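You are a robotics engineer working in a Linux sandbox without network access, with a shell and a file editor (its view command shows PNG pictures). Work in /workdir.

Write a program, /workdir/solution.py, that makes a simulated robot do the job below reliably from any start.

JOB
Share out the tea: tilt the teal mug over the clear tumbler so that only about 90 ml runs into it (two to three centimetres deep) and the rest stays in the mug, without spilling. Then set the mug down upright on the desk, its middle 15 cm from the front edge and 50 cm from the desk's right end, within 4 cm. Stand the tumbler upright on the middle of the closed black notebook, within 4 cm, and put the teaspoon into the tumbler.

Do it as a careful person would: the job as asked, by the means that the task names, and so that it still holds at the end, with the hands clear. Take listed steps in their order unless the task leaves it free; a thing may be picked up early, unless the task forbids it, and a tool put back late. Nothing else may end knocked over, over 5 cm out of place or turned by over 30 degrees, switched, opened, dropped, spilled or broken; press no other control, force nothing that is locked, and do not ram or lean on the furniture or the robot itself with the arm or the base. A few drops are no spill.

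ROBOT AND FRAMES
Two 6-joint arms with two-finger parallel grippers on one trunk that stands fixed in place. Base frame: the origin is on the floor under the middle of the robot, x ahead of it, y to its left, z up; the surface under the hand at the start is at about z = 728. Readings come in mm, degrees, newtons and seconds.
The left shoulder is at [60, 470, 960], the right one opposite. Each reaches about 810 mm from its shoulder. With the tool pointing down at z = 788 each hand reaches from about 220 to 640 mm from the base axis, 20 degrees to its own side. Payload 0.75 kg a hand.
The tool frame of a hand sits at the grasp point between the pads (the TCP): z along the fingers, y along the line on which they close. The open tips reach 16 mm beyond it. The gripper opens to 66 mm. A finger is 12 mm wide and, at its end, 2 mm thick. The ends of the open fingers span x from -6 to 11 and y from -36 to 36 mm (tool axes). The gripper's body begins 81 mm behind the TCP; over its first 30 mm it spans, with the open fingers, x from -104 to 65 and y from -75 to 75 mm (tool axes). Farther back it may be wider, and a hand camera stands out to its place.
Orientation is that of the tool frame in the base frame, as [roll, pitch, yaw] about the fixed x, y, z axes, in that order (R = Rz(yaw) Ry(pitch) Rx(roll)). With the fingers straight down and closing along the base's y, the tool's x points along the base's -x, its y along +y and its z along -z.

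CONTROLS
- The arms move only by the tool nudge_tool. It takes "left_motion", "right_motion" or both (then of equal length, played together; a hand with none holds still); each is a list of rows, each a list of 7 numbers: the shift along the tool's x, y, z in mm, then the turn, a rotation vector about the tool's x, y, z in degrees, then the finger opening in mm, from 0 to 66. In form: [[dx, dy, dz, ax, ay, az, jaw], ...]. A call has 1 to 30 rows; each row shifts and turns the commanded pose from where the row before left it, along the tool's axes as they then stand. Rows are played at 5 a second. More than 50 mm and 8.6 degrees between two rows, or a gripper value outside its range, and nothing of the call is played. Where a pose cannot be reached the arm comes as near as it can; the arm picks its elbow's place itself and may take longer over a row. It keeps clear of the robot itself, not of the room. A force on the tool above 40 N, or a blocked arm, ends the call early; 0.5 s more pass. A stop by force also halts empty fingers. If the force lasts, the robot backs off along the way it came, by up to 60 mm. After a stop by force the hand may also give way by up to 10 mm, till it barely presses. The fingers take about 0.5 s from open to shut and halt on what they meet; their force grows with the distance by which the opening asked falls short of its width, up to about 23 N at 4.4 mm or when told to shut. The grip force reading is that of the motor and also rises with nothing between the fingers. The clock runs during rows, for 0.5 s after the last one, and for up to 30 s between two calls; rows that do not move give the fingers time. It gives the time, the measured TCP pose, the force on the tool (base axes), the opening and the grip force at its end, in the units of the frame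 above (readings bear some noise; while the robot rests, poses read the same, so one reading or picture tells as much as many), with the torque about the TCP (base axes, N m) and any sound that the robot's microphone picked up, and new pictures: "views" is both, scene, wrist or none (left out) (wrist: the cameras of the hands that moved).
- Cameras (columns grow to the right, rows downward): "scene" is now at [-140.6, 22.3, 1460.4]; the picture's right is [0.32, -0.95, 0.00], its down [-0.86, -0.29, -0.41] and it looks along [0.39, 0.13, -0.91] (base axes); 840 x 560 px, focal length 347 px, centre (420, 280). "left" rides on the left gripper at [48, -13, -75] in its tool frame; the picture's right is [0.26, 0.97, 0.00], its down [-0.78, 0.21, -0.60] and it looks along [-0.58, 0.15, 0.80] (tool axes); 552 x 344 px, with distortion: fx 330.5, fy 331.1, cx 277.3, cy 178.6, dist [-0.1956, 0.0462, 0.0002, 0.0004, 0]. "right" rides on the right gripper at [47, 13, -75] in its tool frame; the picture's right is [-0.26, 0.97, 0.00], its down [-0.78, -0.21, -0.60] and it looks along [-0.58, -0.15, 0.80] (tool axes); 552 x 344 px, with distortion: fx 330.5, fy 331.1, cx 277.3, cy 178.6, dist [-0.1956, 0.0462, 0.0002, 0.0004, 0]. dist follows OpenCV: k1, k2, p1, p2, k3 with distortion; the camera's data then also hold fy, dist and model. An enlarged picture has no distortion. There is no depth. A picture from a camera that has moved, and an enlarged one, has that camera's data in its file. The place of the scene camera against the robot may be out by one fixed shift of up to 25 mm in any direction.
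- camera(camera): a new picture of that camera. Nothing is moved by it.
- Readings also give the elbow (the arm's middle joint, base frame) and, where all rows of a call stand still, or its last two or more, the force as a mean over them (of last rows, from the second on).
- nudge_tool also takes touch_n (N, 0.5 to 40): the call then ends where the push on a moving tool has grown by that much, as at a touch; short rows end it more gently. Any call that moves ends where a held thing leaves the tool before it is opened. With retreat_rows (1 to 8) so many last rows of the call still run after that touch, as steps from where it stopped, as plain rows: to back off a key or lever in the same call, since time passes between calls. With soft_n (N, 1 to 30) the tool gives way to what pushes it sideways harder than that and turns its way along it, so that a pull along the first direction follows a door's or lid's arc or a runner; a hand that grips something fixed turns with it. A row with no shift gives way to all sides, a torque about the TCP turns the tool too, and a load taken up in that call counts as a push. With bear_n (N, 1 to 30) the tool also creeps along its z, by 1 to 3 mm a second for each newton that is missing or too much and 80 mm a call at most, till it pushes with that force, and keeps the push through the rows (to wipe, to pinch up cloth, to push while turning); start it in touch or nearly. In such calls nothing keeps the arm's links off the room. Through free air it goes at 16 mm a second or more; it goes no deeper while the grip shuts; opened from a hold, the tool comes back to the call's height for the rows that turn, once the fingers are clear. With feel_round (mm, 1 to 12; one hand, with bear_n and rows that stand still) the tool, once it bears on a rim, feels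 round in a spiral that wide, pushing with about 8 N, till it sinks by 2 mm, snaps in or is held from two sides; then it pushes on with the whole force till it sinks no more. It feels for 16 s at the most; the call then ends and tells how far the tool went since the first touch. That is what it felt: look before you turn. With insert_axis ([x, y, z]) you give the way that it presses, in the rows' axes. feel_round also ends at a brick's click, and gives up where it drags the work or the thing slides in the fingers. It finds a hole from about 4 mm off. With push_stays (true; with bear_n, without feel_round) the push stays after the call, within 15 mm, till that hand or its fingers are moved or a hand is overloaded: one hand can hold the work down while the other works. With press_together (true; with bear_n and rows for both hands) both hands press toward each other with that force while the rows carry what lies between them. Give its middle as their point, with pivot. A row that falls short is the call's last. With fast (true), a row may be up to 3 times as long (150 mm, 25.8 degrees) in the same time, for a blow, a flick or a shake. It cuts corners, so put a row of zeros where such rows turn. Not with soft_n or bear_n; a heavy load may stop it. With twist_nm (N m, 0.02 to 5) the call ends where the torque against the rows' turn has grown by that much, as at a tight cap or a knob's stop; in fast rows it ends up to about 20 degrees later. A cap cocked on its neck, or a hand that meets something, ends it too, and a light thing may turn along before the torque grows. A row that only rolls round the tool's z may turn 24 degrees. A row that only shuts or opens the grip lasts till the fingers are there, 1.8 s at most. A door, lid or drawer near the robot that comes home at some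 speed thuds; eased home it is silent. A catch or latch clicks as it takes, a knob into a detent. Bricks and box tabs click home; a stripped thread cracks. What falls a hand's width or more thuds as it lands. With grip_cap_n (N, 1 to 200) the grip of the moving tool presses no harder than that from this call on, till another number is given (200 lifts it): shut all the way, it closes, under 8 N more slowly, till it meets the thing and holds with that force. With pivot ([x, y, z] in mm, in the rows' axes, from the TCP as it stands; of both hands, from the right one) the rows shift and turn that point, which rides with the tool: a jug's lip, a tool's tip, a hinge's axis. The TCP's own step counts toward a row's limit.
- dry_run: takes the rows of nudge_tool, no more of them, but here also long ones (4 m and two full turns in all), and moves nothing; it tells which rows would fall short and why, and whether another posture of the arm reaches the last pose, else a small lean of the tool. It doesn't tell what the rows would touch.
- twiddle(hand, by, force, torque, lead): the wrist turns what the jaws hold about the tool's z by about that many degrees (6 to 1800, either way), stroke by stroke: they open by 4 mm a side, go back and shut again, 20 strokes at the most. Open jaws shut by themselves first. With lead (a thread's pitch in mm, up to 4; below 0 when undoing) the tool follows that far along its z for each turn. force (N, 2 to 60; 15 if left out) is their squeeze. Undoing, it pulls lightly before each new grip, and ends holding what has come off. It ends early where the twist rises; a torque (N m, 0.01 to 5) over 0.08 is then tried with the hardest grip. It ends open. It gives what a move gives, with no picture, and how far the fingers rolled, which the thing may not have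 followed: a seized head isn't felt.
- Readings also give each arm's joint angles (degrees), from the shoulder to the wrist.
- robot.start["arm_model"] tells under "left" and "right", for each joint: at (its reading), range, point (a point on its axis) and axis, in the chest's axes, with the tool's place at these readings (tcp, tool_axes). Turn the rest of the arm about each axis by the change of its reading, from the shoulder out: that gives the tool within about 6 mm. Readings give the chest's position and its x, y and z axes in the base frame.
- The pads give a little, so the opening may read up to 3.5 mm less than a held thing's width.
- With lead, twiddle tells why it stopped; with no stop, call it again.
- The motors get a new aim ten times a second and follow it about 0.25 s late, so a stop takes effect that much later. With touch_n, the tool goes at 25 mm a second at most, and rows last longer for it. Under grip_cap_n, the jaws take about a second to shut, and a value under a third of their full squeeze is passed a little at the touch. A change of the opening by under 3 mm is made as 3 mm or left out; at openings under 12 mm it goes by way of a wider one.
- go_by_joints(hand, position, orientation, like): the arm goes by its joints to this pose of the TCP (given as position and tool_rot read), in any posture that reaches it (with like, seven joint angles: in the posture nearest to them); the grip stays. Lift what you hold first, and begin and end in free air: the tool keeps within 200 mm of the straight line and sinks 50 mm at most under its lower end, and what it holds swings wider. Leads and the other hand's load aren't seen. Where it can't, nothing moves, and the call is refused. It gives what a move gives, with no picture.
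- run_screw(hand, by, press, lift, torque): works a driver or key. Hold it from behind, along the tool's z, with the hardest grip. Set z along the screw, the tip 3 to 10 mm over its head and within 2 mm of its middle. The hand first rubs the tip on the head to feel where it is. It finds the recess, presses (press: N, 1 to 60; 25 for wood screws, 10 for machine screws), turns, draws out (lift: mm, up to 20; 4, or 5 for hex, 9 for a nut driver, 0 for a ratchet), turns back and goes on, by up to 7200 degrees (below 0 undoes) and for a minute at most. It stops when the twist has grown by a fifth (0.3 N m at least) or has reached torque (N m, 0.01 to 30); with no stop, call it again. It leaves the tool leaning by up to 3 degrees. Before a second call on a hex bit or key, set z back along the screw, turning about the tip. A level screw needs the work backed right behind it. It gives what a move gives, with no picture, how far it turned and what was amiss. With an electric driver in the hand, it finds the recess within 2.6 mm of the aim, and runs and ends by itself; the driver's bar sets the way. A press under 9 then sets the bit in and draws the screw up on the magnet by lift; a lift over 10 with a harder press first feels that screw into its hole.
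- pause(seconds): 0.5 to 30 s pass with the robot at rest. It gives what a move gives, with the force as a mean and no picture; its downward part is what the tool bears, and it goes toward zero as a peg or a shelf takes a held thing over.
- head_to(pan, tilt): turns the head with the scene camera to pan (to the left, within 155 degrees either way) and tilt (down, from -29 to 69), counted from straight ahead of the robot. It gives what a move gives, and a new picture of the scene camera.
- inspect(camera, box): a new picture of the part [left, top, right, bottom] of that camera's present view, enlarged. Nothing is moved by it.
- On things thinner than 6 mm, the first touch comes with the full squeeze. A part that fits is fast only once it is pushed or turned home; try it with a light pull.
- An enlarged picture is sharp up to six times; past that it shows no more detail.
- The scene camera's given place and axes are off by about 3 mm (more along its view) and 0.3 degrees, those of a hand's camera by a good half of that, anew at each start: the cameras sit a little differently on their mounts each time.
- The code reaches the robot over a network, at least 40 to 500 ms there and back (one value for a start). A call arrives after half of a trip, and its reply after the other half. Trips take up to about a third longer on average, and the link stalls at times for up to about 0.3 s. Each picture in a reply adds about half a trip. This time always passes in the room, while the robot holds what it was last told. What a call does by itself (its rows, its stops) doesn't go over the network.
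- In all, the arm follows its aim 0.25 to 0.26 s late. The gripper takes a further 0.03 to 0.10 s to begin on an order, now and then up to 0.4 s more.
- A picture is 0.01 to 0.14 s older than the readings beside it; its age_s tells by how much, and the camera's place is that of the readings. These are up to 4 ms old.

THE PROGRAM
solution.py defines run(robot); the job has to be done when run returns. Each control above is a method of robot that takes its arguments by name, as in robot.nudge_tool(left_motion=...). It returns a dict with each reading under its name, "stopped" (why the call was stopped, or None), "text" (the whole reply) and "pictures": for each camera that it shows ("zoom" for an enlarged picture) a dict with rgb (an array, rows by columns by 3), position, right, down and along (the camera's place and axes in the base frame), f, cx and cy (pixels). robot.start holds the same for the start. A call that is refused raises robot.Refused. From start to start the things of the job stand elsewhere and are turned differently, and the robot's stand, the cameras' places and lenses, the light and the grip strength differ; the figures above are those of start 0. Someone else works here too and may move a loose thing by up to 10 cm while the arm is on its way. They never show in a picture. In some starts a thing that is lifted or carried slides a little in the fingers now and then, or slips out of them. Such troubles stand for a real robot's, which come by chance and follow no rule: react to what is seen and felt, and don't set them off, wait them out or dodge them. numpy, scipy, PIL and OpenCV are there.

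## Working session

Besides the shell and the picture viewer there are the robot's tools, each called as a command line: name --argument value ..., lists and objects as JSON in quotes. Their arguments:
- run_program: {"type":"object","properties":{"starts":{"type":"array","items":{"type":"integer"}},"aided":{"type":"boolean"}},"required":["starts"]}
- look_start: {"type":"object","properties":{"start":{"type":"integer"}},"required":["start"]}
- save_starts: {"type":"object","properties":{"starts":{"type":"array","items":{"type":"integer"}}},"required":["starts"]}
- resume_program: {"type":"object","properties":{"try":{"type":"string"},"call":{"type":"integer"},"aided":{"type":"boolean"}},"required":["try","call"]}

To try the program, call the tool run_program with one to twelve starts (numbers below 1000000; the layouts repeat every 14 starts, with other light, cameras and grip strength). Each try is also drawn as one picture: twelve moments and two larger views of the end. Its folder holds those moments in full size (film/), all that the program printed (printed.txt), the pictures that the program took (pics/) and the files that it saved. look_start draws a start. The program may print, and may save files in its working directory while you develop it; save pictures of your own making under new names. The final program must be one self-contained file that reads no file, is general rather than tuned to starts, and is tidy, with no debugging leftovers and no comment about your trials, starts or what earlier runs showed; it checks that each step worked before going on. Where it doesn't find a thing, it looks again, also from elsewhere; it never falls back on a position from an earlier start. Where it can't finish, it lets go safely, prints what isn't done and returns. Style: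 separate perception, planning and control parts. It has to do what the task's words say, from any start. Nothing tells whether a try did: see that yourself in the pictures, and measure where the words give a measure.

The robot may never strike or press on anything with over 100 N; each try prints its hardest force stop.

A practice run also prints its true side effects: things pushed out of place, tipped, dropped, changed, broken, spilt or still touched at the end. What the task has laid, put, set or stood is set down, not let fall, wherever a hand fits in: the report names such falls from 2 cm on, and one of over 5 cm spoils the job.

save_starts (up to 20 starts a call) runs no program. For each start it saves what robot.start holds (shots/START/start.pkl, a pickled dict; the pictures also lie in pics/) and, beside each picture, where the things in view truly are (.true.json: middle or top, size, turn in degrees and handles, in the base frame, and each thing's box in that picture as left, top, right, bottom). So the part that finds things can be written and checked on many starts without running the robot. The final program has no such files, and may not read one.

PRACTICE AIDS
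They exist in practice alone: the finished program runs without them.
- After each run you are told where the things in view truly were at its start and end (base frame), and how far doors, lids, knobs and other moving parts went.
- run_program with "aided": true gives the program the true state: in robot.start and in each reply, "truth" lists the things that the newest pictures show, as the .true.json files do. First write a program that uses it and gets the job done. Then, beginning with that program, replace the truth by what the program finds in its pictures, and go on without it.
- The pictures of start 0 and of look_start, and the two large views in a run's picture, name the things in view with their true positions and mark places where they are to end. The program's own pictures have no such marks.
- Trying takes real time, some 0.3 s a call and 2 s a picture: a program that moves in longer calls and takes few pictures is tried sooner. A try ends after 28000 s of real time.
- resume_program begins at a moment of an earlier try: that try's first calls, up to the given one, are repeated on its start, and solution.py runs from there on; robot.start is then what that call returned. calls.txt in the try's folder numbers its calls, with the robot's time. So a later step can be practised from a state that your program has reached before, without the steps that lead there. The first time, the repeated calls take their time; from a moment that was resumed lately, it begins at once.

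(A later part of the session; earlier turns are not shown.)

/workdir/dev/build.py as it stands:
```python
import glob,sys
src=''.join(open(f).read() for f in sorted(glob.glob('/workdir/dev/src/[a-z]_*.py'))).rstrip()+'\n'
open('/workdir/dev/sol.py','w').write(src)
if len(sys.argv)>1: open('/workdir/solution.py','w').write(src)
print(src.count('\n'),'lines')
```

```bash
cd /workdir/dev; python build.py x; awk 'length>120' sol.py; cat > lint.py <<'E'
import ast,re,collections
s=open('/workdir/solution.py').read(); t=ast.parse(s)
names=collections.Counter(n.id for n in ast.walk(t) if isinstance(n,ast.Name) and isinstance(n.ctx,ast.Load))+collections.Counter(n.attr for n in ast.walk(t) if isinstance(n,ast.Attribute) and isinstance(n.ctx,ast.Load))
defs=[n.name for n in ast.walk(t) if isinstance(n,(ast.FunctionDef,ast.ClassDef))]+[n.id for n in ast.walk(t) if isinstance(n,ast.Name) and isinstance(n.ctx,ast.Store)]+[a.asname or a.name for n in ast.walk(t) if isinstance(n,(ast.Import,ast.ImportFrom)) for a in n.names]
print('unused',sorted({d for d in defs if not names[d]}))
import builtins
args={a.arg for n in ast.walk(t) if isinstance(n,ast.arguments) for a in n.args+n.kwonlyargs+([n.vararg] if n.vararg else [])}
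exc={n.name for n in ast.walk(t) if isinstance(n,ast.ExceptHandler)}
print('undefined',sorted({n.id for n in ast.walk(t) if isinstance(n,ast.Name) and isinstance(n.ctx,ast.Load)}-set(defs)-args-exc-set(dir(builtins))))
for f in ast.walk(t):
    if isinstance(f,ast.FunctionDef):
        used={n.id for n in ast.walk(f) if isinstance(n,ast.Name) and isinstance(n.ctx,ast.Load)}
        un=[x for x in [a.arg for a in f.args.args]+[n.id for n in ast.walk(f) if isinstance(n,ast.Name) and isinstance(n.ctx,ast.Store)] if x not in used and x not in('_','self')]
        if un: print(f.name,un)
E
python lint.py; cp sol.py v30.py; cp -r src src_v30
```

```text
1891 lines
unused ['_', '__init__', 'run']
undefined []
```

run_program --starts '[50008,50009,50010,50011,50012,50013,50014]'

```text
start 50008: the program ran to its end; ended at 529 s after 239 calls; force stops 0; side effects: none; picture: runs/051_start50008/film.png
truly, at the start (base frame, mm): mug middle [378.0, -285.0, 775.0], turned -93.0 degrees; tumbler middle [289.0, -140.0, 774.0], turned -37.0 degrees; desk front top [335.0, -100.0, 728.0], turned -90.0 degrees; notebook middle [371.0, 76.0, 734.0], turned 149.0 degrees; teaspoon middle [320.0, 323.0, 735.0], turned -180.0 degrees; altgr key middle [530.0, 74.0, 736.0], slid to -0.0 (shut 0.0, open 2.0); space bar middle [529.0, 143.0, 736.0], slid to -0.0 (shut 0.0, open 2.0); menu key middle [531.0, 50.0, 736.0], slid to -0.0 (shut 0.0, open 2.0); monitor power button middle [671.0, -215.0, 868.0], slid to -0.0 (shut 0.0, open 2.0); right ctrl key middle [531.0, 27.0, 736.0], slid to -0.0 (shut 0.0, open 2.0); comma key middle [549.0, 100.0, 738.0], slid to -0.0 (shut 0.0, open 2.0); point key middle [549.0, 82.0, 738.0], slid to -0.0 (shut 0.0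, open 2.0); m key middle [548.0, 117.0, 738.0], slid to -0.0 (shut 0.0, open 2.0); slash key middle [549.0, 64.0, 738.0], slid to -0.0 (shut 0.0, open 2.0); n key middle [548.0, 135.0, 738.0], slid to -0.0 (shut 0.0, open 2.0); left key middle [532.0, 1.0, 736.0], slid to -0.0 (shut 0.0, open 2.0)
truly, at the end (base frame, mm): mug middle [361.0, -272.0, 775.0], turned 13.0 degrees; tumbler middle [371.0, 76.0, 787.0], turned -177.0 degrees; desk front top [335.0, -100.0, 728.0], turned -90.0 degrees; notebook middle [371.0, 76.0, 734.0], turned 149.0 degrees; teaspoon middle [358.0, 83.0, 807.0], turned -17.0 degrees; microfibre cloth middle [379.0, 694.0, 731.0], its own corners [[213.0, 864.0, 731.0], [211.0, 540.0, 732.0], [534.0, 532.0, 731.0], [536.0, 855.0, 733.0]], 100% lying open; condenser microphone middle [550.0, -530.0, 738.0], turned 87.0 degrees; headphone volume knob middle [668.0, -490.0, 849.0], turned to 0.0 degrees (shut 0.0, open 270.0); wireless mouse middle [595.0, -338.0, 752.0], turned -104.0 degrees; main volume knob middle [673.0, -461.0, 842.0], turned to 45.0 degrees (shut 0.0, open 270.0); mouse pad middle [580.0, -346.0, 729.0], turned -98.0 degrees; right mouse button middle [620.0, -360.0, 762.0], slid to -0.0 (shut 0.0, open 1.0); monitor mix knob middle [686.0, -392.0, 848.0], turned to 135.0 degrees (shut 0.0, open 270.0); headphone plug middle [678.0, -492.0, 822.0], turned -100.0 degrees; input two gain knob middle [689.0, -373.0, 849.0], turned to 0.0 degrees (shut 0.0, open 270.0); left mouse button middle [627.0, -330.0, 762.0], slid to -0.0 (shut 0.0, open 1.0)
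truly, parts that move: altgr key slides from 0 (shut) to 2 (open) mm: -0 at the start, -0 to -0 on the way, -0 at the end; space bar slides from 0 (shut) to 2 (open) mm: -0 at the start, -0 to -0 on the way, -0 at the end; menu key slides from 0 (shut) to 2 (open) mm: -0 at the start, -0 to -0 on the way, -0 at the end; monitor power button slides from 0 (shut) to 2 (open) mm: -0 at the start, -0 to -0 on the way, -0 at the end; right ctrl key slides from 0 (shut) to 2 (open) mm: -0 at the start, -0 to -0 on the way, -0 at the end; comma key slides from 0 (shut) to 2 (open) mm: -0 at the start, -0 to -0 on the way, -0 at the end; point key slides from 0 (shut) to 2 (open) mm: -0 at the start, -0 to -0 on the way, -0 at the end; m key slides from 0 (shut) to 2 (open) mm: -0 at the start, -0 to -0 on the way, -0 at the end
The tumbler holds 91 ml.
While putting the teaspoon into the tumbler: the teaspoon is not where it was.
While putting the teaspoon into the tumbler: a place is out of reach.
While putting the teaspoon into the tumbler: the teaspoon is not to be found.
The job is done.

start 50009: the program ran to its end; ended at 346 s after 151 calls; force stops 0; side effects: none; picture: runs/051_start50009/film.png
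truly, at the start (base frame, mm): mug middle [431.0, -298.0, 775.0], turned 80.0 degrees; tumbler middle [395.0, -136.0, 774.0], turned 73.0 degrees; desk front top [385.0, -150.0, 728.0], turned -90.0 degrees; notebook middle [344.0, 60.0, 734.0], turned -81.0 degrees; teaspoon middle [392.0, 299.0, 735.0], turned -111.0 degrees; space bar middle [579.0, 93.0, 736.0], slid to -0.0 (shut 0.0, open 2.0); alt key middle [578.0, 162.0, 736.0], slid to -0.0 (shut 0.0, open 2.0); altgr key middle [580.0, 23.0, 736.0], slid to -0.0 (shut 0.0, open 2.0); b key middle [597.0, 102.0, 738.0], slid to -0.0 (shut 0.0, open 2.0); n key middle [598.0, 85.0, 738.0], slid to -0.0 (shut 0.0, open 2.0); opt key middle [577.0, 185.0, 736.0], slid to -0.0 (shut 0.0, open 2.0); menu key middle [581.0, 0.0, 736.0], slid to -0.0 (shut 0.0, open 2.0); v key middle [597.0, 120.0, 738.0], slid to -0.0 (shut 0.0, open 2.0); m key middle [598.0, 67.0, 738.0], slid to -0.0 (shut 0.0, open 2.0); c key middle [597.0, 137.0, 738.0], slid to -0.0 (shut 0.0, open 2.0); comma key middle [599.0, 49.0, 738.0], slid to -0.0 (shut 0.0, open 2.0)
truly, at the end (base frame, mm): mug middle [395.0, -323.0, 775.0], turned 175.0 degrees; tumbler middle [349.0, 61.0, 787.0], turned -60.0 degrees; desk front top [385.0, -150.0, 728.0], turned -90.0 degrees; notebook middle [344.0, 60.0, 734.0], turned -81.0 degrees; teaspoon middle [340.0, 52.0, 808.0], turned 37.0 degrees; microfibre cloth middle [429.0, 644.0, 731.0], its own corners [[264.0, 814.0, 731.0], [261.0, 490.0, 732.0], [585.0, 482.0, 731.0], [587.0, 805.0, 733.0]], 100% lying open
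truly, parts that move: space bar slides from 0 (shut) to 2 (open) mm: -0 at the start, -0 to -0 on the way, -0 at the end; alt key slides from 0 (shut) to 2 (open) mm: -0 at the start, -0 to -0 on the way, -0 at the end; altgr key slides from 0 (shut) to 2 (open) mm: -0 at the start, -0 to -0 on the way, -0 at the end; b key slides from 0 (shut) to 2 (open) mm: -0 at the start, -0 to -0 on the way, -0 at the end; n key slides from 0 (shut) to 2 (open) mm: -0 at the start, -0 to -0 on the way, -0 at the end; opt key slides from 0 (shut) to 2 (open) mm: -0 at the start, -0 to -0 on the way, -0 at the end; menu key slides from 0 (shut) to 2 (open) mm: -0 at the start, -0 to -0 on the way, -0 at the end; v key slides from 0 (shut) to 2 (open) mm: -0 at the start, -0 to -0 on the way, -0 at the end
The tumbler holds 92 ml.
The job is done.

start 50010: the program ran to its end; ended at 308 s after 148 calls; force stops 0; side effects: none; picture: runs/051_start50010/film.png
truly, at the start (base frame, mm): mug middle [302.0, -214.0, 775.0], turned 112.0 degrees; tumbler middle [307.0, -40.0, 774.0], turned 133.0 degrees; desk front top [335.0, -100.0, 728.0], turned -90.0 degrees; notebook middle [383.0, 137.0, 734.0], turned -99.0 degrees; teaspoon middle [364.0, 315.0, 735.0], turned 103.0 degrees; memory card middle [496.0, -168.0, 729.0], turned -78.0 degrees; enter key middle [534.0, -109.0, 736.0], slid to -0.0 (shut 0.0, open 2.0); keypad point key middle [534.0, -92.0, 736.0], slid to -0.0 (shut 0.0, open 2.0); keypad zero key middle [533.0, -65.0, 736.0], slid to -0.0 (shut 0.0, open 2.0); keypad equals key middle [553.0, -109.0, 738.0], slid to -0.0 (shut 0.0, open 2.0); keypad three key middle [553.0, -91.0, 738.0], slid to -0.0 (shut 0.0, open 2.0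); right key middle [533.0, -34.0, 736.0], slid to -0.0 (shut 0.0, open 2.0); keypad two key middle [552.0, -74.0, 738.0], slid to -0.0 (shut 0.0, open 2.0); keypad one key middle [552.0, -56.0, 738.0], slid to -0.0 (shut 0.0, open 2.0); keypad plus key middle [571.0, -109.0, 739.0], slid to -0.0 (shut 0.0, open 2.0); keypad six key middle [571.0, -91.0, 739.0], slid to -0.0 (shut 0.0, open 2.0)
truly, at the end (base frame, mm): mug middle [352.0, -278.0, 775.0], turned -163.0 degrees; tumbler middle [377.0, 136.0, 787.0], turned 133.0 degrees; desk front top [335.0, -100.0, 728.0], turned -90.0 degrees; notebook middle [383.0, 137.0, 734.0], turned -99.0 degrees; teaspoon middle [371.0, 125.0, 808.0], turned 57.0 degrees; microfibre cloth middle [379.0, 694.0, 731.0], its own corners [[213.0, 864.0, 731.0], [211.0, 540.0, 732.0], [534.0, 532.0, 731.0], [536.0, 855.0, 733.0]], 100% lying open; condenser microphone middle [550.0, -530.0, 738.0], turned 87.0 degrees; headphone volume knob middle [668.0, -490.0, 849.0], turned to 0.0 degrees (shut 0.0, open 270.0); main volume knob middle [673.0, -461.0, 842.0], turned to 45.0 degrees (shut 0.0, open 270.0); wireless mouse middle [595.0, -338.0, 752.0], turned -104.0 degrees; mouse pad middle [580.0, -346.0, 729.0], turned -98.0 degrees; right mouse button middle [620.0, -360.0, 762.0], slid to -0.0 (shut 0.0, open 1.0); headphone plug middle [678.0, -492.0, 822.0], turned -100.0 degrees; monitor mix knob middle [686.0, -392.0, 848.0], turned to 135.0 degrees (shut 0.0, open 270.0)
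truly, parts that move: enter key slides from 0 (shut) to 2 (open) mm: -0 at the start, -0 to -0 on the way, -0 at the end; keypad point key slides from 0 (shut) to 2 (open) mm: -0 at the start, -0 to -0 on the way, -0 at the end; keypad zero key slides from 0 (shut) to 2 (open) mm: -0 at the start, -0 to -0 on the way, -0 at the end; keypad equals key slides from 0 (shut) to 2 (open) mm: -0 at the start, -0 to -0 on the way, -0 at the end; keypad three key slides from 0 (shut) to 2 (open) mm: -0 at the start, -0 to -0 on the way, -0 at the end; right key slides from 0 (shut) to 2 (open) mm: -0 at the start, -0 to -0 on the way, -0 at the end; keypad two key slides from 0 (shut) to 2 (open) mm: -0 at the start, -0 to -0 on the way, -0 at the end; keypad one key slides from 0 (shut) to 2 (open) mm: -0 at the start, -0 to -0 on the way, -0 at the end
The tumbler holds 92 ml.
The job is done.

start 50011: the program ran to its end; ended at 348 s after 207 calls; force stops 0; side effects: none; picture: runs/051_start50011/film.png
truly, at the start (base frame, mm): mug middle [407.0, -176.0, 775.0], turned 176.0 degrees; tumbler middle [445.0, -37.0, 774.0], turned 7.0 degrees; desk front top [385.0, -100.0, 728.0], turned -90.0 degrees; notebook middle [378.0, 135.0, 734.0], turned 93.0 degrees; teaspoon middle [452.0, 296.0, 735.0], turned -56.0 degrees; memory card middle [546.0, -168.0, 729.0], turned -78.0 degrees; space bar middle [579.0, 143.0, 736.0], slid to -0.0 (shut 0.0, open 2.0); alt key middle [578.0, 213.0, 736.0], slid to -0.0 (shut 0.0, open 2.0); opt key middle [577.0, 235.0, 736.0], slid to -0.0 (shut 0.0, open 2.0); altgr key middle [580.0, 74.0, 736.0], slid to -0.0 (shut 0.0, open 2.0); b key middle [597.0, 152.0, 738.0], slid to -0.0 (shut 0.0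, open 2.0); v key middle [597.0, 170.0, 738.0], slid to -0.0 (shut 0.0, open 2.0); n key middle [598.0, 135.0, 738.0], slid to -0.0 (shut 0.0, open 2.0); c key middle [597.0, 187.0, 738.0], slid to -0.0 (shut 0.0, open 2.0); ctrl key middle [577.0, 258.0, 736.0], slid to -0.0 (shut 0.0, open 2.0); m key middle [598.0, 117.0, 738.0], slid to -0.0 (shut 0.0, open 2.0)
truly, at the end (base frame, mm): mug middle [415.0, -259.0, 775.0], turned 38.0 degrees; tumbler middle [376.0, 135.0, 787.0], turned 5.0 degrees; desk front top [385.0, -100.0, 728.0], turned -90.0 degrees; notebook middle [378.0, 135.0, 734.0], turned 93.0 degrees; teaspoon middle [369.0, 124.0, 808.0], turned 46.0 degrees; microfibre cloth middle [429.0, 694.0, 731.0], its own corners [[263.0, 864.0, 731.0], [261.0, 540.0, 732.0], [584.0, 532.0, 731.0], [586.0, 855.0, 733.0]], 100% lying open; condenser microphone middle [600.0, -530.0, 738.0], turned 87.0 degrees
truly, parts that move: space bar slides from 0 (shut) to 2 (open) mm: -0 at the start, -0 to -0 on the way, -0 at the end; alt key slides from 0 (shut) to 2 (open) mm: -0 at the start, -0 to -0 on the way, -0 at the end; opt key slides from 0 (shut) to 2 (open) mm: -0 at the start, -0 to -0 on the way, -0 at the end; altgr key slides from 0 (shut) to 2 (open) mm: -0 at the start, -0 to -0 on the way, -0 at the end; b key slides from 0 (shut) to 2 (open) mm: -0 at the start, -0 to -0 on the way, -0 at the end; v key slides from 0 (shut) to 2 (open) mm: -0 at the start, -0 to -0 on the way, -0 at the end; n key slides from 0 (shut) to 2 (open) mm: -0 at the start, -0 to -0 on the way, -0 at the end; c key slides from 0 (shut) to 2 (open) mm: -0 at the start, -0 to -0 on the way, -0 at the end
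The tumbler holds 87 ml.
The job is done.

start 50012: the program ran to its end; ended at 341 s after 201 calls; force stops 0; side effects: none; picture: runs/051_start50012/film.png
truly, at the start (base frame, mm): mug middle [366.0, -262.0, 775.0], turned -95.0 degrees; tumbler middle [286.0, -134.0, 774.0], turned 113.0 degrees; desk front top [335.0, -100.0, 728.0], turned -90.0 degrees; notebook middle [387.0, 112.0, 734.0], turned -180.0 degrees; teaspoon middle [308.0, 350.0, 735.0], turned -27.0 degrees; altgr key middle [530.0, 74.0, 736.0], slid to -0.0 (shut 0.0, open 2.0); menu key middle [531.0, 50.0, 736.0], slid to -0.0 (shut 0.0, open 2.0); right ctrl key middle [531.0, 27.0, 736.0], slid to -0.0 (shut 0.0, open 2.0); space bar middle [529.0, 143.0, 736.0], slid to -0.0 (shut 0.0, open 2.0); left key middle [532.0, 1.0, 736.0], slid to -0.0 (shut 0.0, open 2.0); down key middle [532.0, -16.0, 736.0], slid to -0.0 (shut 0.0, open 2.0); slash key middle [549.0, 64.0, 738.0], slid to -0.0 (shut 0.0, open 2.0); point key middle [549.0, 82.0, 738.0], slid to -0.0 (shut 0.0, open 2.0); comma key middle [549.0, 100.0, 738.0], slid to -0.0 (shut 0.0, open 2.0); right shift key middle [550.0, 36.0, 738.0], slid to -0.0 (shut 0.0, open 2.0); m key middle [548.0, 117.0, 738.0], slid to -0.0 (shut 0.0, open 2.0)
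truly, at the end (base frame, mm): mug middle [365.0, -270.0, 775.0], turned 16.0 degrees; tumbler middle [393.0, 114.0, 787.0], turned 112.0 degrees; desk front top [335.0, -100.0, 728.0], turned -90.0 degrees; notebook middle [387.0, 112.0, 734.0], turned -180.0 degrees; teaspoon middle [384.0, 104.0, 809.0], turned 74.0 degrees; microfibre cloth middle [379.0, 694.0, 731.0], its own corners [[213.0, 864.0, 731.0], [211.0, 540.0, 732.0], [534.0, 532.0, 731.0], [536.0, 855.0, 733.0]], 100% lying open; condenser microphone middle [550.0, -530.0, 738.0], turned 87.0 degrees; headphone volume knob middle [668.0, -490.0, 849.0], turned to 0.0 degrees (shut 0.0, open 270.0); main volume knob middle [673.0, -461.0, 842.0], turned to 45.0 degrees (shut 0.0, open 270.0); wireless mouse middle [595.0, -338.0, 752.0], turned -104.0 degrees; mouse pad middle [580.0, -346.0, 729.0], turned -98.0 degrees; right mouse button middle [620.0, -360.0, 762.0], slid to -0.0 (shut 0.0, open 1.0); headphone plug middle [678.0, -492.0, 822.0], turned -100.0 degrees; monitor mix knob middle [686.0, -392.0, 848.0], turned to 135.0 degrees (shut 0.0, open 270.0); floppy disk middle [595.0, 605.0, 730.0], turned -84.0 degrees; input two gain knob middle [689.0, -373.0, 849.0], turned to 0.0 degrees (shut 0.0, open 270.0)
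truly, parts that move: altgr key slides from 0 (shut) to 2 (open) mm: -0 at the start, -0 to -0 on the way, -0 at the end; menu key slides from 0 (shut) to 2 (open) mm: -0 at the start, -0 to -0 on the way, -0 at the end; right ctrl key slides from 0 (shut) to 2 (open) mm: -0 at the start, -0 to -0 on the way, -0 at the end; space bar slides from 0 (shut) to 2 (open) mm: -0 at the start, -0 to -0 on the way, -0 at the end; left key slides from 0 (shut) to 2 (open) mm: -0 at the start, -0 to -0 on the way, -0 at the end; down key slides from 0 (shut) to 2 (open) mm: -0 at the start, -0 to -0 on the way, -0 at the end; slash key slides from 0 (shut) to 2 (open) mm: -0 at the start, -0 to -0 on the way, -0 at the end; point key slides from 0 (shut) to 2 (open) mm: -0 at the start, -0 to -0 on the way, -0 at the end
The tumbler holds 90 ml.
The job is done.

start 50013: the program ran to its end; ended at 302 s after 157 calls; force stops 0; side effects: none; picture: runs/051_start50013/film.png
truly, at the start (base frame, mm): mug middle [446.0, -212.0, 775.0], turned 86.0 degrees; tumbler middle [338.0, -93.0, 774.0], turned -162.0 degrees; desk front top [385.0, -100.0, 728.0], turned -90.0 degrees; notebook middle [360.0, 96.0, 734.0], turned -82.0 degrees; teaspoon middle [289.0, 328.0, 735.0], turned -66.0 degrees; memory card middle [546.0, -168.0, 729.0], turned -78.0 degrees; enter key middle [584.0, -110.0, 736.0], slid to -0.0 (shut 0.0, open 2.0); keypad point key middle [584.0, -92.0, 736.0], slid to -0.0 (shut 0.0, open 2.0)
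truly, at the end (base frame, mm): mug middle [392.0, -272.0, 775.0], turned -161.0 degrees; tumbler middle [363.0, 92.0, 787.0], turned -157.0 degrees; desk front top [385.0, -100.0, 728.0], turned -90.0 degrees; notebook middle [360.0, 96.0, 734.0], turned -82.0 degrees; teaspoon middle [360.0, 79.0, 808.0], turned 60.0 degrees; microfibre cloth middle [429.0, 694.0, 731.0], its own corners [[264.0, 864.0, 731.0], [262.0, 540.0, 732.0], [585.0, 532.0, 731.0], [587.0, 855.0, 733.0]], 100% lying open; condenser microphone middle [600.0, -530.0, 738.0], turned 87.0 degrees
truly, parts that move: enter key slides from 0 (shut) to 2 (open) mm: -0 at the start, -0 to -0 on the way, -0 at the end; keypad point key slides from 0 (shut) to 2 (open) mm: -0 at the start, -0 to -0 on the way, -0 at the end; right speaker power switch turns from -11 (shut) to 11 (open) degrees: -11 at the start, -11 to -11 on the way, -11 at the end; right mouse button slides from 0 (shut) to 1 (open) mm: -0 at the start, -0 to -0 on the way, -0 at the end; monitor power button slides from 0 (shut) to 2 (open) mm: -0 at the start, -0 to -0 on the way, -0 at the end; scroll wheel turns from 0 (shut) to 360 (open) degrees: 0 at the start, 0 to 0 on the way, 0 at the end; left mouse button slides from 0 (shut) to 1 (open) mm: -0 at the start, -0 to -0 on the way, -0 at the end; input two release tab turns from 0 (shut) to 30 (open) degrees: -0 at the start, -0 to -0 on the way, -0 at the end
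The tumbler holds 90 ml.
The job is done.

start 50014: the program ran to its end; ended at 378 s after 172 calls; force stops 0; side effects: none; picture: runs/051_start50014/film.png
truly, at the start (base frame, mm): mug middle [345.0, -184.0, 775.0], turned 23.0 degrees; tumbler middle [331.0, -39.0, 774.0], turned 104.0 degrees; desk front top [335.0, -150.0, 728.0], turned -90.0 degrees; notebook middle [392.0, 122.0, 734.0], turned 92.0 degrees; teaspoon middle [297.0, 301.0, 735.0], turned -107.0 degrees; memory card middle [496.0, -218.0, 729.0], turned -78.0 degrees; keypad point key middle [534.0, -142.0, 736.0], slid to -0.0 (shut 0.0, open 2.0); enter key middle [534.0, -160.0, 736.0], slid to -0.0 (shut 0.0, open 2.0); keypad zero key middle [533.0, -116.0, 736.0], slid to -0.0 (shut 0.0, open 2.0); right key middle [533.0, -84.0, 736.0], slid to -0.0 (shut 0.0, open 2.0); down key middle [532.0, -66.0, 736.0], slid to -0.0 (shut 0.0, open 2.0); keypad three key middle [552.0, -142.0, 738.0], slid to -0.0 (shut 0.0, open 2.0); keypad equals key middle [553.0, -159.0, 738.0], slid to -0.0 (shut 0.0, open 2.0); keypad two key middle [552.0, -124.0, 738.0], slid to -0.0 (shut 0.0, open 2.0); space bar middle [529.0, 93.0, 736.0], slid to -0.0 (shut 0.0, open 2.0); keypad one key middle [552.0, -106.0, 738.0], slid to -0.0 (shut 0.0, open 2.0)
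truly, at the end (base frame, mm): mug middle [351.0, -328.0, 775.0], turned -156.0 degrees; tumbler middle [394.0, 124.0, 787.0], turned 121.0 degrees; desk front top [335.0, -150.0, 728.0], turned -90.0 degrees; notebook middle [392.0, 122.0, 734.0], turned 92.0 degrees; teaspoon middle [389.0, 112.0, 808.0], turned 62.0 degrees; microfibre cloth middle [379.0, 644.0, 731.0], its own corners [[214.0, 814.0, 731.0], [211.0, 490.0, 732.0], [535.0, 482.0, 731.0], [537.0, 805.0, 733.0]], 100% lying open; condenser microphone middle [550.0, -580.0, 738.0], turned 87.0 degrees; wireless mouse middle [595.0, -388.0, 752.0], turned -104.0 degrees; mouse pad middle [580.0, -396.0, 729.0], turned -98.0 degrees; memory card middle [496.0, -218.0, 729.0], turned -78.0 degrees; right mouse button middle [619.0, -410.0, 762.0], slid to -0.0 (shut 0.0, open 1.0); headphone volume knob middle [668.0, -540.0, 849.0], turned to 0.0 degrees (shut 0.0, open 270.0); floppy disk middle [595.0, 555.0, 730.0], turned -84.0 degrees; main volume knob middle [673.0, -511.0, 842.0], turned to 45.0 degrees (shut 0.0, open 270.0); monitor mix knob middle [686.0, -442.0, 848.0], turned to 135.0 degrees (shut 0.0, open 270.0); input two gain knob middle [689.0, -423.0, 849.0], turned to 0.0 degrees (shut 0.0, open 270.0)
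truly, parts that move: keypad point key slides from 0 (shut) to 2 (open) mm: -0 at the start, -0 to -0 on the way, -0 at the end; enter key slides from 0 (shut) to 2 (open) mm: -0 at the start, -0 to -0 on the way, -0 at the end; keypad zero key slides from 0 (shut) to 2 (open) mm: -0 at the start, -0 to -0 on the way, -0 at the end; right key slides from 0 (shut) to 2 (open) mm: -0 at the start, -0 to -0 on the way, -0 at the end; down key slides from 0 (shut) to 2 (open) mm: -0 at the start, -0 to -0 on the way, -0 at the end; keypad three key slides from 0 (shut) to 2 (open) mm: -0 at the start, -0 to -0 on the way, -0 at the end; keypad equals key slides from 0 (shut) to 2 (open) mm: -0 at the start, -0 to -0 on the way, -0 at the end; keypad two key slides from 0 (shut) to 2 (open) mm: -0 at the start, -0 to -0 on the way, -0 at the end
The tumbler holds 62 ml.
The tumbler holds 85 ml.
The job is done.
```

```bash
cd /workdir/dev; cat show.py | head -20; sed -n '118,240p' /workdir/runs/051_start50008/calls.txt | grep -v nudge | tr '\n' ';'; echo; ls /workdir/runs/051_start50008/pics/*.png | sed 's/.*\///' | tr '\n' ' '; cat t53.py; python t53.py 051; cp /tmp/a.png /tmp/ends.png
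```

```text
import sys
from dbg import *
run=sys.argv[1]; cols=int(sys.argv[2]); w=int(sys.argv[3])
ims=[]
for n in sys.argv[4:]:
    f=glob.glob(f'/workdir/runs/{run}/pics/{int(n):03d}_*.png')[0]; im=cv2.imread(f)
    im=cv2.resize(im,(w,int(im.shape[0]*w/im.shape[1])),interpolation=cv2.INTER_AREA); cv2.putText(im,n,(4,18),0,0.6,(0,255,255),2); ims.append(im)
grid(ims,cols,w=w)
118 216.9 s inspect;121 234.0 s camera;124 237.9 s camera;126 240.2 s camera;131 248.7 s inspect;161 294.2 s inspect;162 294.6 s inspect;163 295.0 s inspect;164 295.8 s inspect;165 300.2 s inspect;166 310.3 s inspect;169 323.1 s camera;173 341.8 s inspect;174 342.0 s inspect;175 342.4 s inspect;176 343.1 s inspect;177 346.3 s inspect;178 353.9 s inspect;181 366.9 s camera;185 383.0 s inspect;186 383.3 s inspect;187 383.7 s inspect;188 384.8 s inspect;190 393.9 s camera;193 406.9 s camera;196 419.9 s camera;199 432.1 s camera;201 441.0 s inspect;202 441.2 s inspect;203 441.6 s inspect;204 442.2 s inspect;205 444.8 s inspect;206 452.3 s inspect;209 465.2 s camera;211 467.9 s camera;225 499.9 s inspect;226 503.1 s inspect;235 524.8 s inspect;236 525.1 s inspect;237 525.5 s inspect;238 526.2 s inspect;239 529.2 s inspect;
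000_left.png 000_right.png 000_scene.png 004_scene.png 005_zoom.png 006_zoom.png 007_zoom.png 008_scene.png 009_scene.png 014_right.png 015_zoom.png 020_zoom.png 021_zoom.png 022_zoom.png 023_zoom.png 024_zoom.png 028_right.png 031_right.png 033_right.png 039_right.png 043_right.png 044_zoom.png 046_zoom.png 049_zoom.png 052_zoom.png 053_zoom.png 054_right.png 058_right.png 059_zoom.png 062_right.png 064_right.png 065_zoom.png 086_zoom.png 087_zoom.png 088_zoom.png 089_zoom.png 092_right.png 094_right.png 096_right.png 106_zoom.png 141_zoom.png 142_zoom.png 143_zoom.png 144_zoom.png 148_left.png 151_left.png 154_left.png 159_zoom.png 192_zoom.png 193_zoom.png 194_zoom.png 195_zoom.png 196_zoom.png 198_zoom.png 202_left.png 207_zoom.png 208_zoom.png 209_zoom.png 210_zoom.png 211_zoom.png 212_zoom.png 216_left.png 221_zoom.png 222_zoom.png 223_zoom.png 224_zoom.png 226_left.png 230_right.png 234_left.png 237_right.png 239_zoom.png 240_zoom.png 241_zoom.png 242_zoom.png 244_zoom.png 245_zoom.png 248_left.png 251_left.png 266_zoom.png 267_zoom.png 277_zoom.png 278_zoom.png 279_zoom.png 280_zoom.png 281_zoom.png from dbg import *
import sys,os
ims=[]
for d in sorted(sum((glob.glob(f'/workdir/runs/{p}_*') for p in sys.argv[1:]),[])):
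    f=sorted(glob.glob(d+'/pics/*zoom.png'))[-1]; im=cv2.imread(f); h,w=im.shape[:2]; im=im[:,w//6:5*w//6].copy()
    im=np.clip(im*1.5,0,255).astype(np.uint8); cv2.putText(im,d[-3:],(8,40),0,1.3,(0,255,255),3); ims.append(im)
grid(ims,7,270)
```

View /tmp/ends.png

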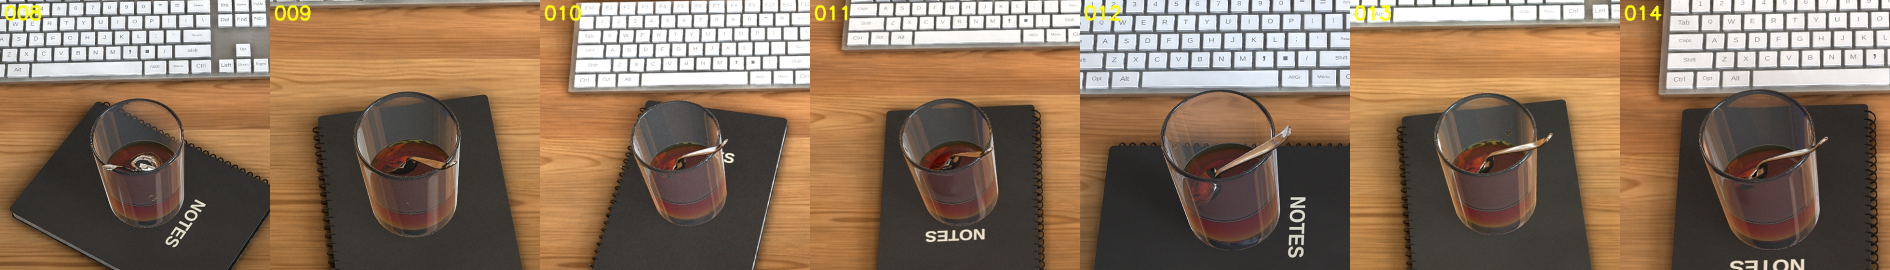

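```bash
cd /workdir/dev; python show.py 051_start50008 4 470 196 198 202 211 212 216 226 234 244 245 248 251
```

```text
(no output)
```

View /tmp/a.png

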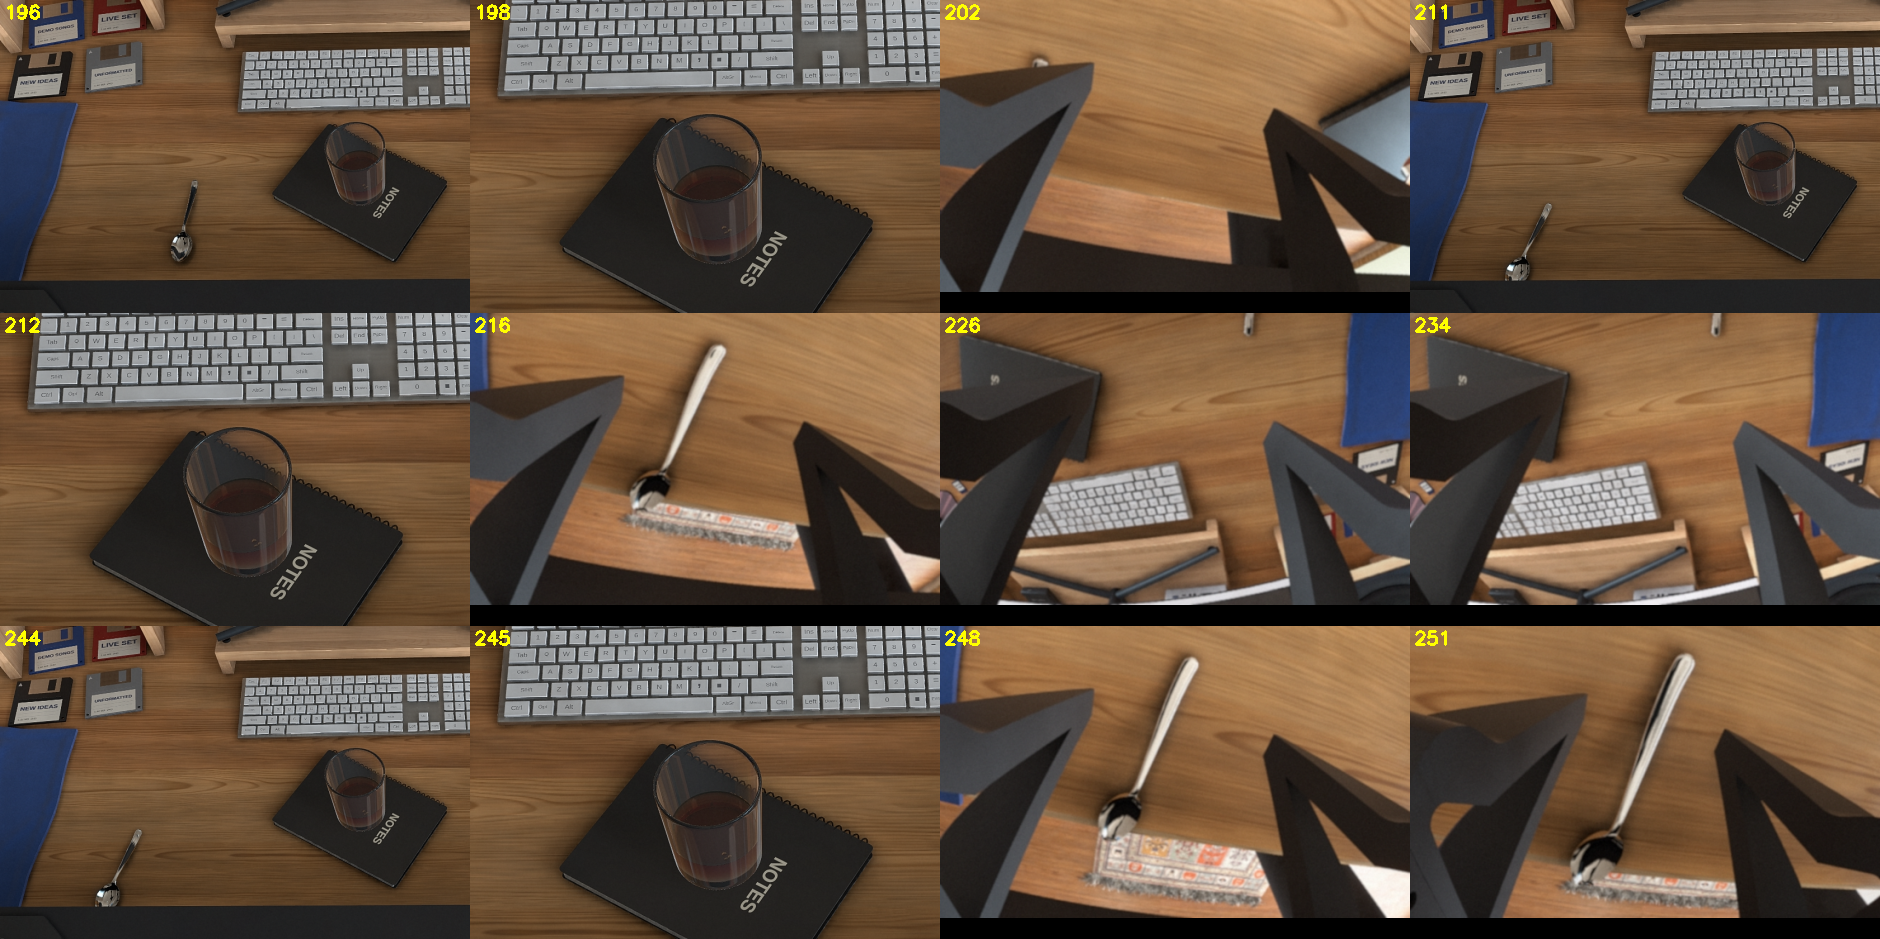

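```bash
cd /workdir/dev; sed -n '/^def find_notebook/,/^def spoon_shows_in/p' sol.py; sed -n '/^class View/,/^Contour/p' sol.py
```

```text
def find_notebook(view, near, size, least=0.42):
    """The black notebook, within an area around a place, if at least this share of it shows."""
    top, step = DESK + NOTEBOOK_THICKNESS, 4.0
    rgb, seen, points = view.top_view(view.rgb, at_height(near, top), np.add(size, 280), step)
    brightness = rgb.max(-1)
    dark = (1 - 2 * ramp(brightness / np.median(brightness[seen]), 0.45, 0.7)) * seen

    def scorer(yaw):
        along, across = template_grid(160, step, yaw)
        beyond = np.maximum(np.abs(along) - NOTEBOOK_LENGTH / 2, np.abs(across) - NOTEBOOK_WIDTH / 2)
        return np.minimum(correlate(dark, beyond < -2), correlate(-dark, (beyond > 4) & (beyond < 20)) + 0.2)

    score, centre, yaw = best_match(scorer, range(0, 180, 4), points)

    def outline(p):
        contours = []
        for quarter in range(4):
            depth, width = (NOTEBOOK_LENGTH, NOTEBOOK_WIDTH)[::-1 if quarter % 2 else 1]
            outward, along = heading(p[2] + 90 * quarter), heading(p[2] + 90 * quarter + 90)
            side = at_height(p, top) + outward * depth / 2 + np.linspace(-0.45, 0.45, 30)[:, None] * width * along
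            contours.append(Contour(side, outward, -view.red))
        return contours

    fit = fit_outline(view, outline, [*centre[:2], yaw], [8, 8, 4], [12, 8, 6])
    return Flat(at_height(fit.params, top), fit.params[2]) if score > least else None


def spoon_shape(along):
    """Half width and height of the spoon at distances from its middle toward the bowl."""
    handle = np.interp(along, [-70, -67, -62, -45, 0, 18, 26], [0, 3.5, 4.5, 4.3, 2.8, 2.2, 3.5], left=-9, right=-9)
    bowl = 14.3 * np.sqrt(np.maximum(1 - ((along - 47) / 23) ** 2, 0))
    height = np.interp(along, [-70, -50, -20, 10, 25, 70], [2, 3, 8, 13, 11, 8])
    return np.where(along > SPOON_LENGTH / 2, -9, np.where(along > 24, np.maximum(bowl, handle), handle)), height


def find_spoon(view, near, size, yaws=range(0, 360, 5)):
    """The teaspoon on the desk, within an area around a place; its yaw points to the bowl."""
    step = 1.5
    warmth, seen, points = view.top_view(view.warmth, at_height(near, DESK + 7), np.add(size, 170), step)
    wood = np.percentile(warmth[seen], 70) if seen.any() else 0
    if wood < 0.05:
        return None
    metal = ramp(1 - warmth / wood, 0.15, 0.55)
    metal, bare = np.where(seen, metal, 0.45), np.where(seen, 1 - metal, 0.65)

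    def scorer(yaw):
        along, across = template_grid(86, step, yaw)
        beside = np.abs(across) - spoon_shape(along)[0]
        score = 1.0
        for part in (along < 22, along > 26):
            margins = [correlate(bare, part & (beside > 4) & (beside < 11) & (sign * across > 0)) for sign in (-1, 1)]
            score = score * np.maximum(correlate(metal, part & (beside < 0.5)) + np.minimum(*margins) - 1, 0)
        return np.sqrt(score)

    score, centre, yaw = best_match(scorer, yaws, points)

    def outline(p):
        along = np.r_[np.linspace(-69, 22, 40), 47 - 22.8 * np.cos(np.linspace(0.3, np.pi, 30))]
        half_width, height = spoon_shape(along)
        spine = p[:3] + along[:, None] * heading(p[3]) + height[:, None] * UP
        sides = [spine + half_width[:, None] * heading(p[3] + side) for side in (-90, 90)]
        return [Contour(points, points - spine, -view.warmth) for points in sides]

    fit = fit_outline(view, outline, [*centre[:2], DESK, yaw], [6, 6, 2, 4], [5, 3, 2, 2], contrast=0.1 * wood)
    return Flat(at_height(fit.params, DESK), fit.params[3]) if score > max(0.3, 0.9 - fit.quality) else None


def search_spoon(view, near, size):
    """Like find_spoon, but passes over other long metal things, which lack the teaspoon's narrow neck."""
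    spoon = find_spoon(view, near, size)
    if spoon is None:
        return None
    neck = spoon.centre + 9 * heading(spoon.yaw) + 12 * UP
    warmth, seen, _ = view.top_view(view.warmth, neck, (22, 60), 1.0, spoon.yaw)
    across = np.where(seen, warmth, warmth.max()).mean(0)
    metal = across < 0.6 * across[24:37].min() + 0.4 * np.percentile(across, 80)
    return spoon if metal[18:43].sum() < SPOON_WIDTH + 2 else None


def changes(view, before, centre, size, centre_before=None):
    """Where a picture differs from an earlier one, on a level grid of millimetres; and the grid's points."""
    now, seen, points = view.top_view(view.rgb, centre, size, 1.0)
    then, seen_then, _ = before.top_view(before.rgb, centre if centre_before is None else centre_before, size, 1.0)
    ratio = np.log((now + 15) / (then + 15))
    ratio -= np.median(ratio[seen & seen_then], 0)
    return ramp(np.abs(ratio).max(-1), 0.25, 0.5) * (seen & seen_then), points


def bowl_template(view, bowl, axes):
    """A teaspoon's neck and bowl on a level grid around the bowl, and strips beside the neck and around the bowl."""
    along = np.linspace(0, SPOON_LENGTH / 2, 50)
    body = np.zeros((141, 141), np.uint8)
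    for x, radius, z in zip(along - BOWL[0], *spoon_shape(along)):
        section = np.array([[x, -radius, z], [x, radius, z], [x, 0, z - 0.5 * radius]]) - BOWL[2] * UP
        cells = view.on_plane(view.project(bowl + section @ axes.T), bowl[2]) - bowl + 70
        cv2.fillConvexPoly(body, cells[:, 1::-1].round().astype(np.int32), 1)
    body = cv2.morphologyEx(body, cv2.MORPH_CLOSE, np.ones((3, 3)))
    beside = cv2.distanceTransform(1 - body, cv2.DIST_L2, 3)
    ahead, across = template_grid(70, 1, bearing(view.on_plane(view.project(bowl + axes[:, 0]), bowl[2]) - bowl))
    sector = np.digitize(np.degrees(np.arctan2(across, ahead)), [-135, -45, 45, 135])
    return body, [(beside > 3) & (beside < 9) & (sector == i) for i in range(5)]


def find_held_spoon(view, before, frame, on_its_side):
    """The level shift of the held teaspoon's bowl from where a frame puts it, by a picture taken without it."""
    bowl = frame.position + frame.axes @ BOWL
    changed, points = changes(view, before, bowl, (220, 220))

    def scorer(swing):
        axes = turn(swing * unit(bowl - view.position)) @ frame.axes
        templates = (bowl_template(view, bowl, axes @ turn([90 * on_its_side * way, 0, 0])) for way in (-1, 1))
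        return np.max([correlate(changed, body) - np.max([correlate(changed, strip) for strip in strips], 0)
                       for body, strips in templates], 0)[70:-70, 70:-70]

    score, place, _ = best_match(scorer, range(-20, 21, 10), points[70:-70, 70:-70])
    return place - bowl if score > 0.3 else None


def spoon_shows_in(view, tumbler, before, tumbler_before):
class View:
    """One picture with the pose and lens of its camera."""

    def __init__(self, picture, shift=(0, 0, 0)):
        self.rgb = picture["rgb"].astype(np.float32)
        self.height, self.width = self.rgb.shape[:2]
        self.position = np.asarray(picture["position"], float) + shift
        self.axes = np.array([picture["right"], picture["down"], picture["along"]], float)
        self.focal = np.array([picture["f"], picture.get("fy", picture["f"])])
        self.centre = np.array([picture["cx"], picture["cy"]]) - 0.5
        self.k1, self.k2 = picture["dist"][:2] if "dist" in picture else (0.0, 0.0)
        self.blocked = np.zeros((self.height, self.width), np.uint8)

    def project(self, points):
        local = (points - self.position) @ self.axes.T
        flat = local[..., :2] / np.maximum(local[..., 2:], 1e-3)
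        r2 = np.minimum((flat ** 2).sum(-1, keepdims=True), 2.0)
        return flat * (1 + self.k1 * r2 + self.k2 * r2 ** 2) * self.focal + self.centre

    def on_plane(self, pixels, z):
        """Where the rays of these pixels meet the level plane at height z."""
        flat = bent = (np.asarray(pixels, float) - self.centre) / self.focal
        for _ in range(8):
            r2 = (flat ** 2).sum(-1, keepdims=True)
            flat = bent / (1 + self.k1 * r2 + self.k2 * r2 ** 2)
        ray = flat @ self.axes[:2] + self.axes[2]
        return self.position + ray * (z - self.position[2]) / ray[..., 2:]

    def scale(self, points):
        """Pixels per millimetre at these points."""
        return self.focal[0] / ((points - self.position) @ self.axes[2])

    def silhouette(self, points):
        """The pixels covered by the convex body that these points span."""
        corners = np.clip(self.project(points), -1e4, 1e4).round().astype(np.int32)
        return cv2.fillConvexPoly(np.zeros_like(self.blocked), cv2.convexHull(corners), 1)

    def block_black(self):
        """Blocks out black patches, such as a hand, all but their borders."""
        black = (self.rgb.max(-1) < 90) & (np.ptp(self.rgb, axis=-1) < 25)
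        self.blocked |= cv2.dilate(cv2.erode(black.astype(np.uint8), np.ones((13, 13))), np.ones((9, 9)))

    def shows(self, pixels, margin=1):
        inside = ((pixels >= margin) & (pixels <= [self.width - 1 - margin, self.height - 1 - margin])).all(-1)
        return inside & (sample(self.blocked, pixels) == 0)

    def behind_platform(self, points):
        """Which of these points the platform hides."""
        reach = (PLATFORM_TOP - self.position[2]) / np.minimum(points[..., 2:] - self.position[2], -1e-3)
        crossing = self.position + reach * (points - self.position)
        covered = (crossing[..., 0] < PLATFORM_FRONT + 6) & (np.abs(crossing[..., 1]) < PLATFORM_SIDE + 6)
        return covered & (points[..., 2] < PLATFORM_TOP - 30)

    def top_view(self, image, centre, size, step, angle=0.0):
        """An image resampled on a level grid (rows along the angle): values, what is seen, points."""
        rows, columns = (np.arange(-half, half + 1) * step for half in (int(s / 2 / step) for s in size))
        points = centre + rows[:, None, None] * heading(angle) + columns[None, :, None] * heading(angle + 90)
        blur = 0.4 * step * abs(self.scale(centre))
        pixels = self.project(points)
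        values = sample(cv2.GaussianBlur(image, (0, 0), min(blur, 4.0)) if blur > 0.5 else image, pixels)
        return values, self.shows(pixels) & ~self.behind_platform(points), points

    @cached_property
    def _smooth(self):
        return np.moveaxis(cv2.GaussianBlur(self.rgb, (0, 0), 0.7), -1, 0)

    @cached_property
    def red(self):
        return np.log(self._smooth[0] + 15)

    @cached_property
    def light(self):
        return np.log(self._smooth.sum(0) + 30)

    @cached_property
    def teal(self):
        r, g, b = self._smooth
        return 3 * ((g + b) / 2 - r) / (r + g + b + 30)

    @cached_property
    def white(self):
        """Higher on the mug's rim than on its body, even where that glares."""
        return self.red - np.maximum(self.teal, 0)

    @cached_property
    def warmth(self):
        """High on wood, low on metal and on anything grey or black."""
        r, _, b = self._smooth
        return (r - b) / (r + b + 40)


def sample(image, pixels):
    pixels = np.clip(pixels, -1e4, 1e4).astype(np.float32)
    if pixels.ndim == 2:
        return sample(image, pixels[None])[0]
    return cv2.remap(image, pixels[..., 0], pixels[..., 1], cv2.INTER_LINEAR, borderMode=cv2.BORDER_REPLICATE)


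def ramp(values, low, high):
    return np.clip((values - low) / (high - low), 0, 1)


def correlate(values, template):
    """The mean of the values under a template, at every place."""
    template = (template / template.sum()).astype(np.float32)
    return cv2.filter2D(values.astype(np.float32), -1, template, borderType=cv2.BORDER_CONSTANT)


# A stretch of a thing's outline. The image falls outward across it or, where ridge gives a
# half width, is darkest on it. It lies pad beyond the points, as the edge of a rounded body does.
Contour = namedtuple("Contour", "points outward image ridge pad", defaults=(0.0, 0.0))
```

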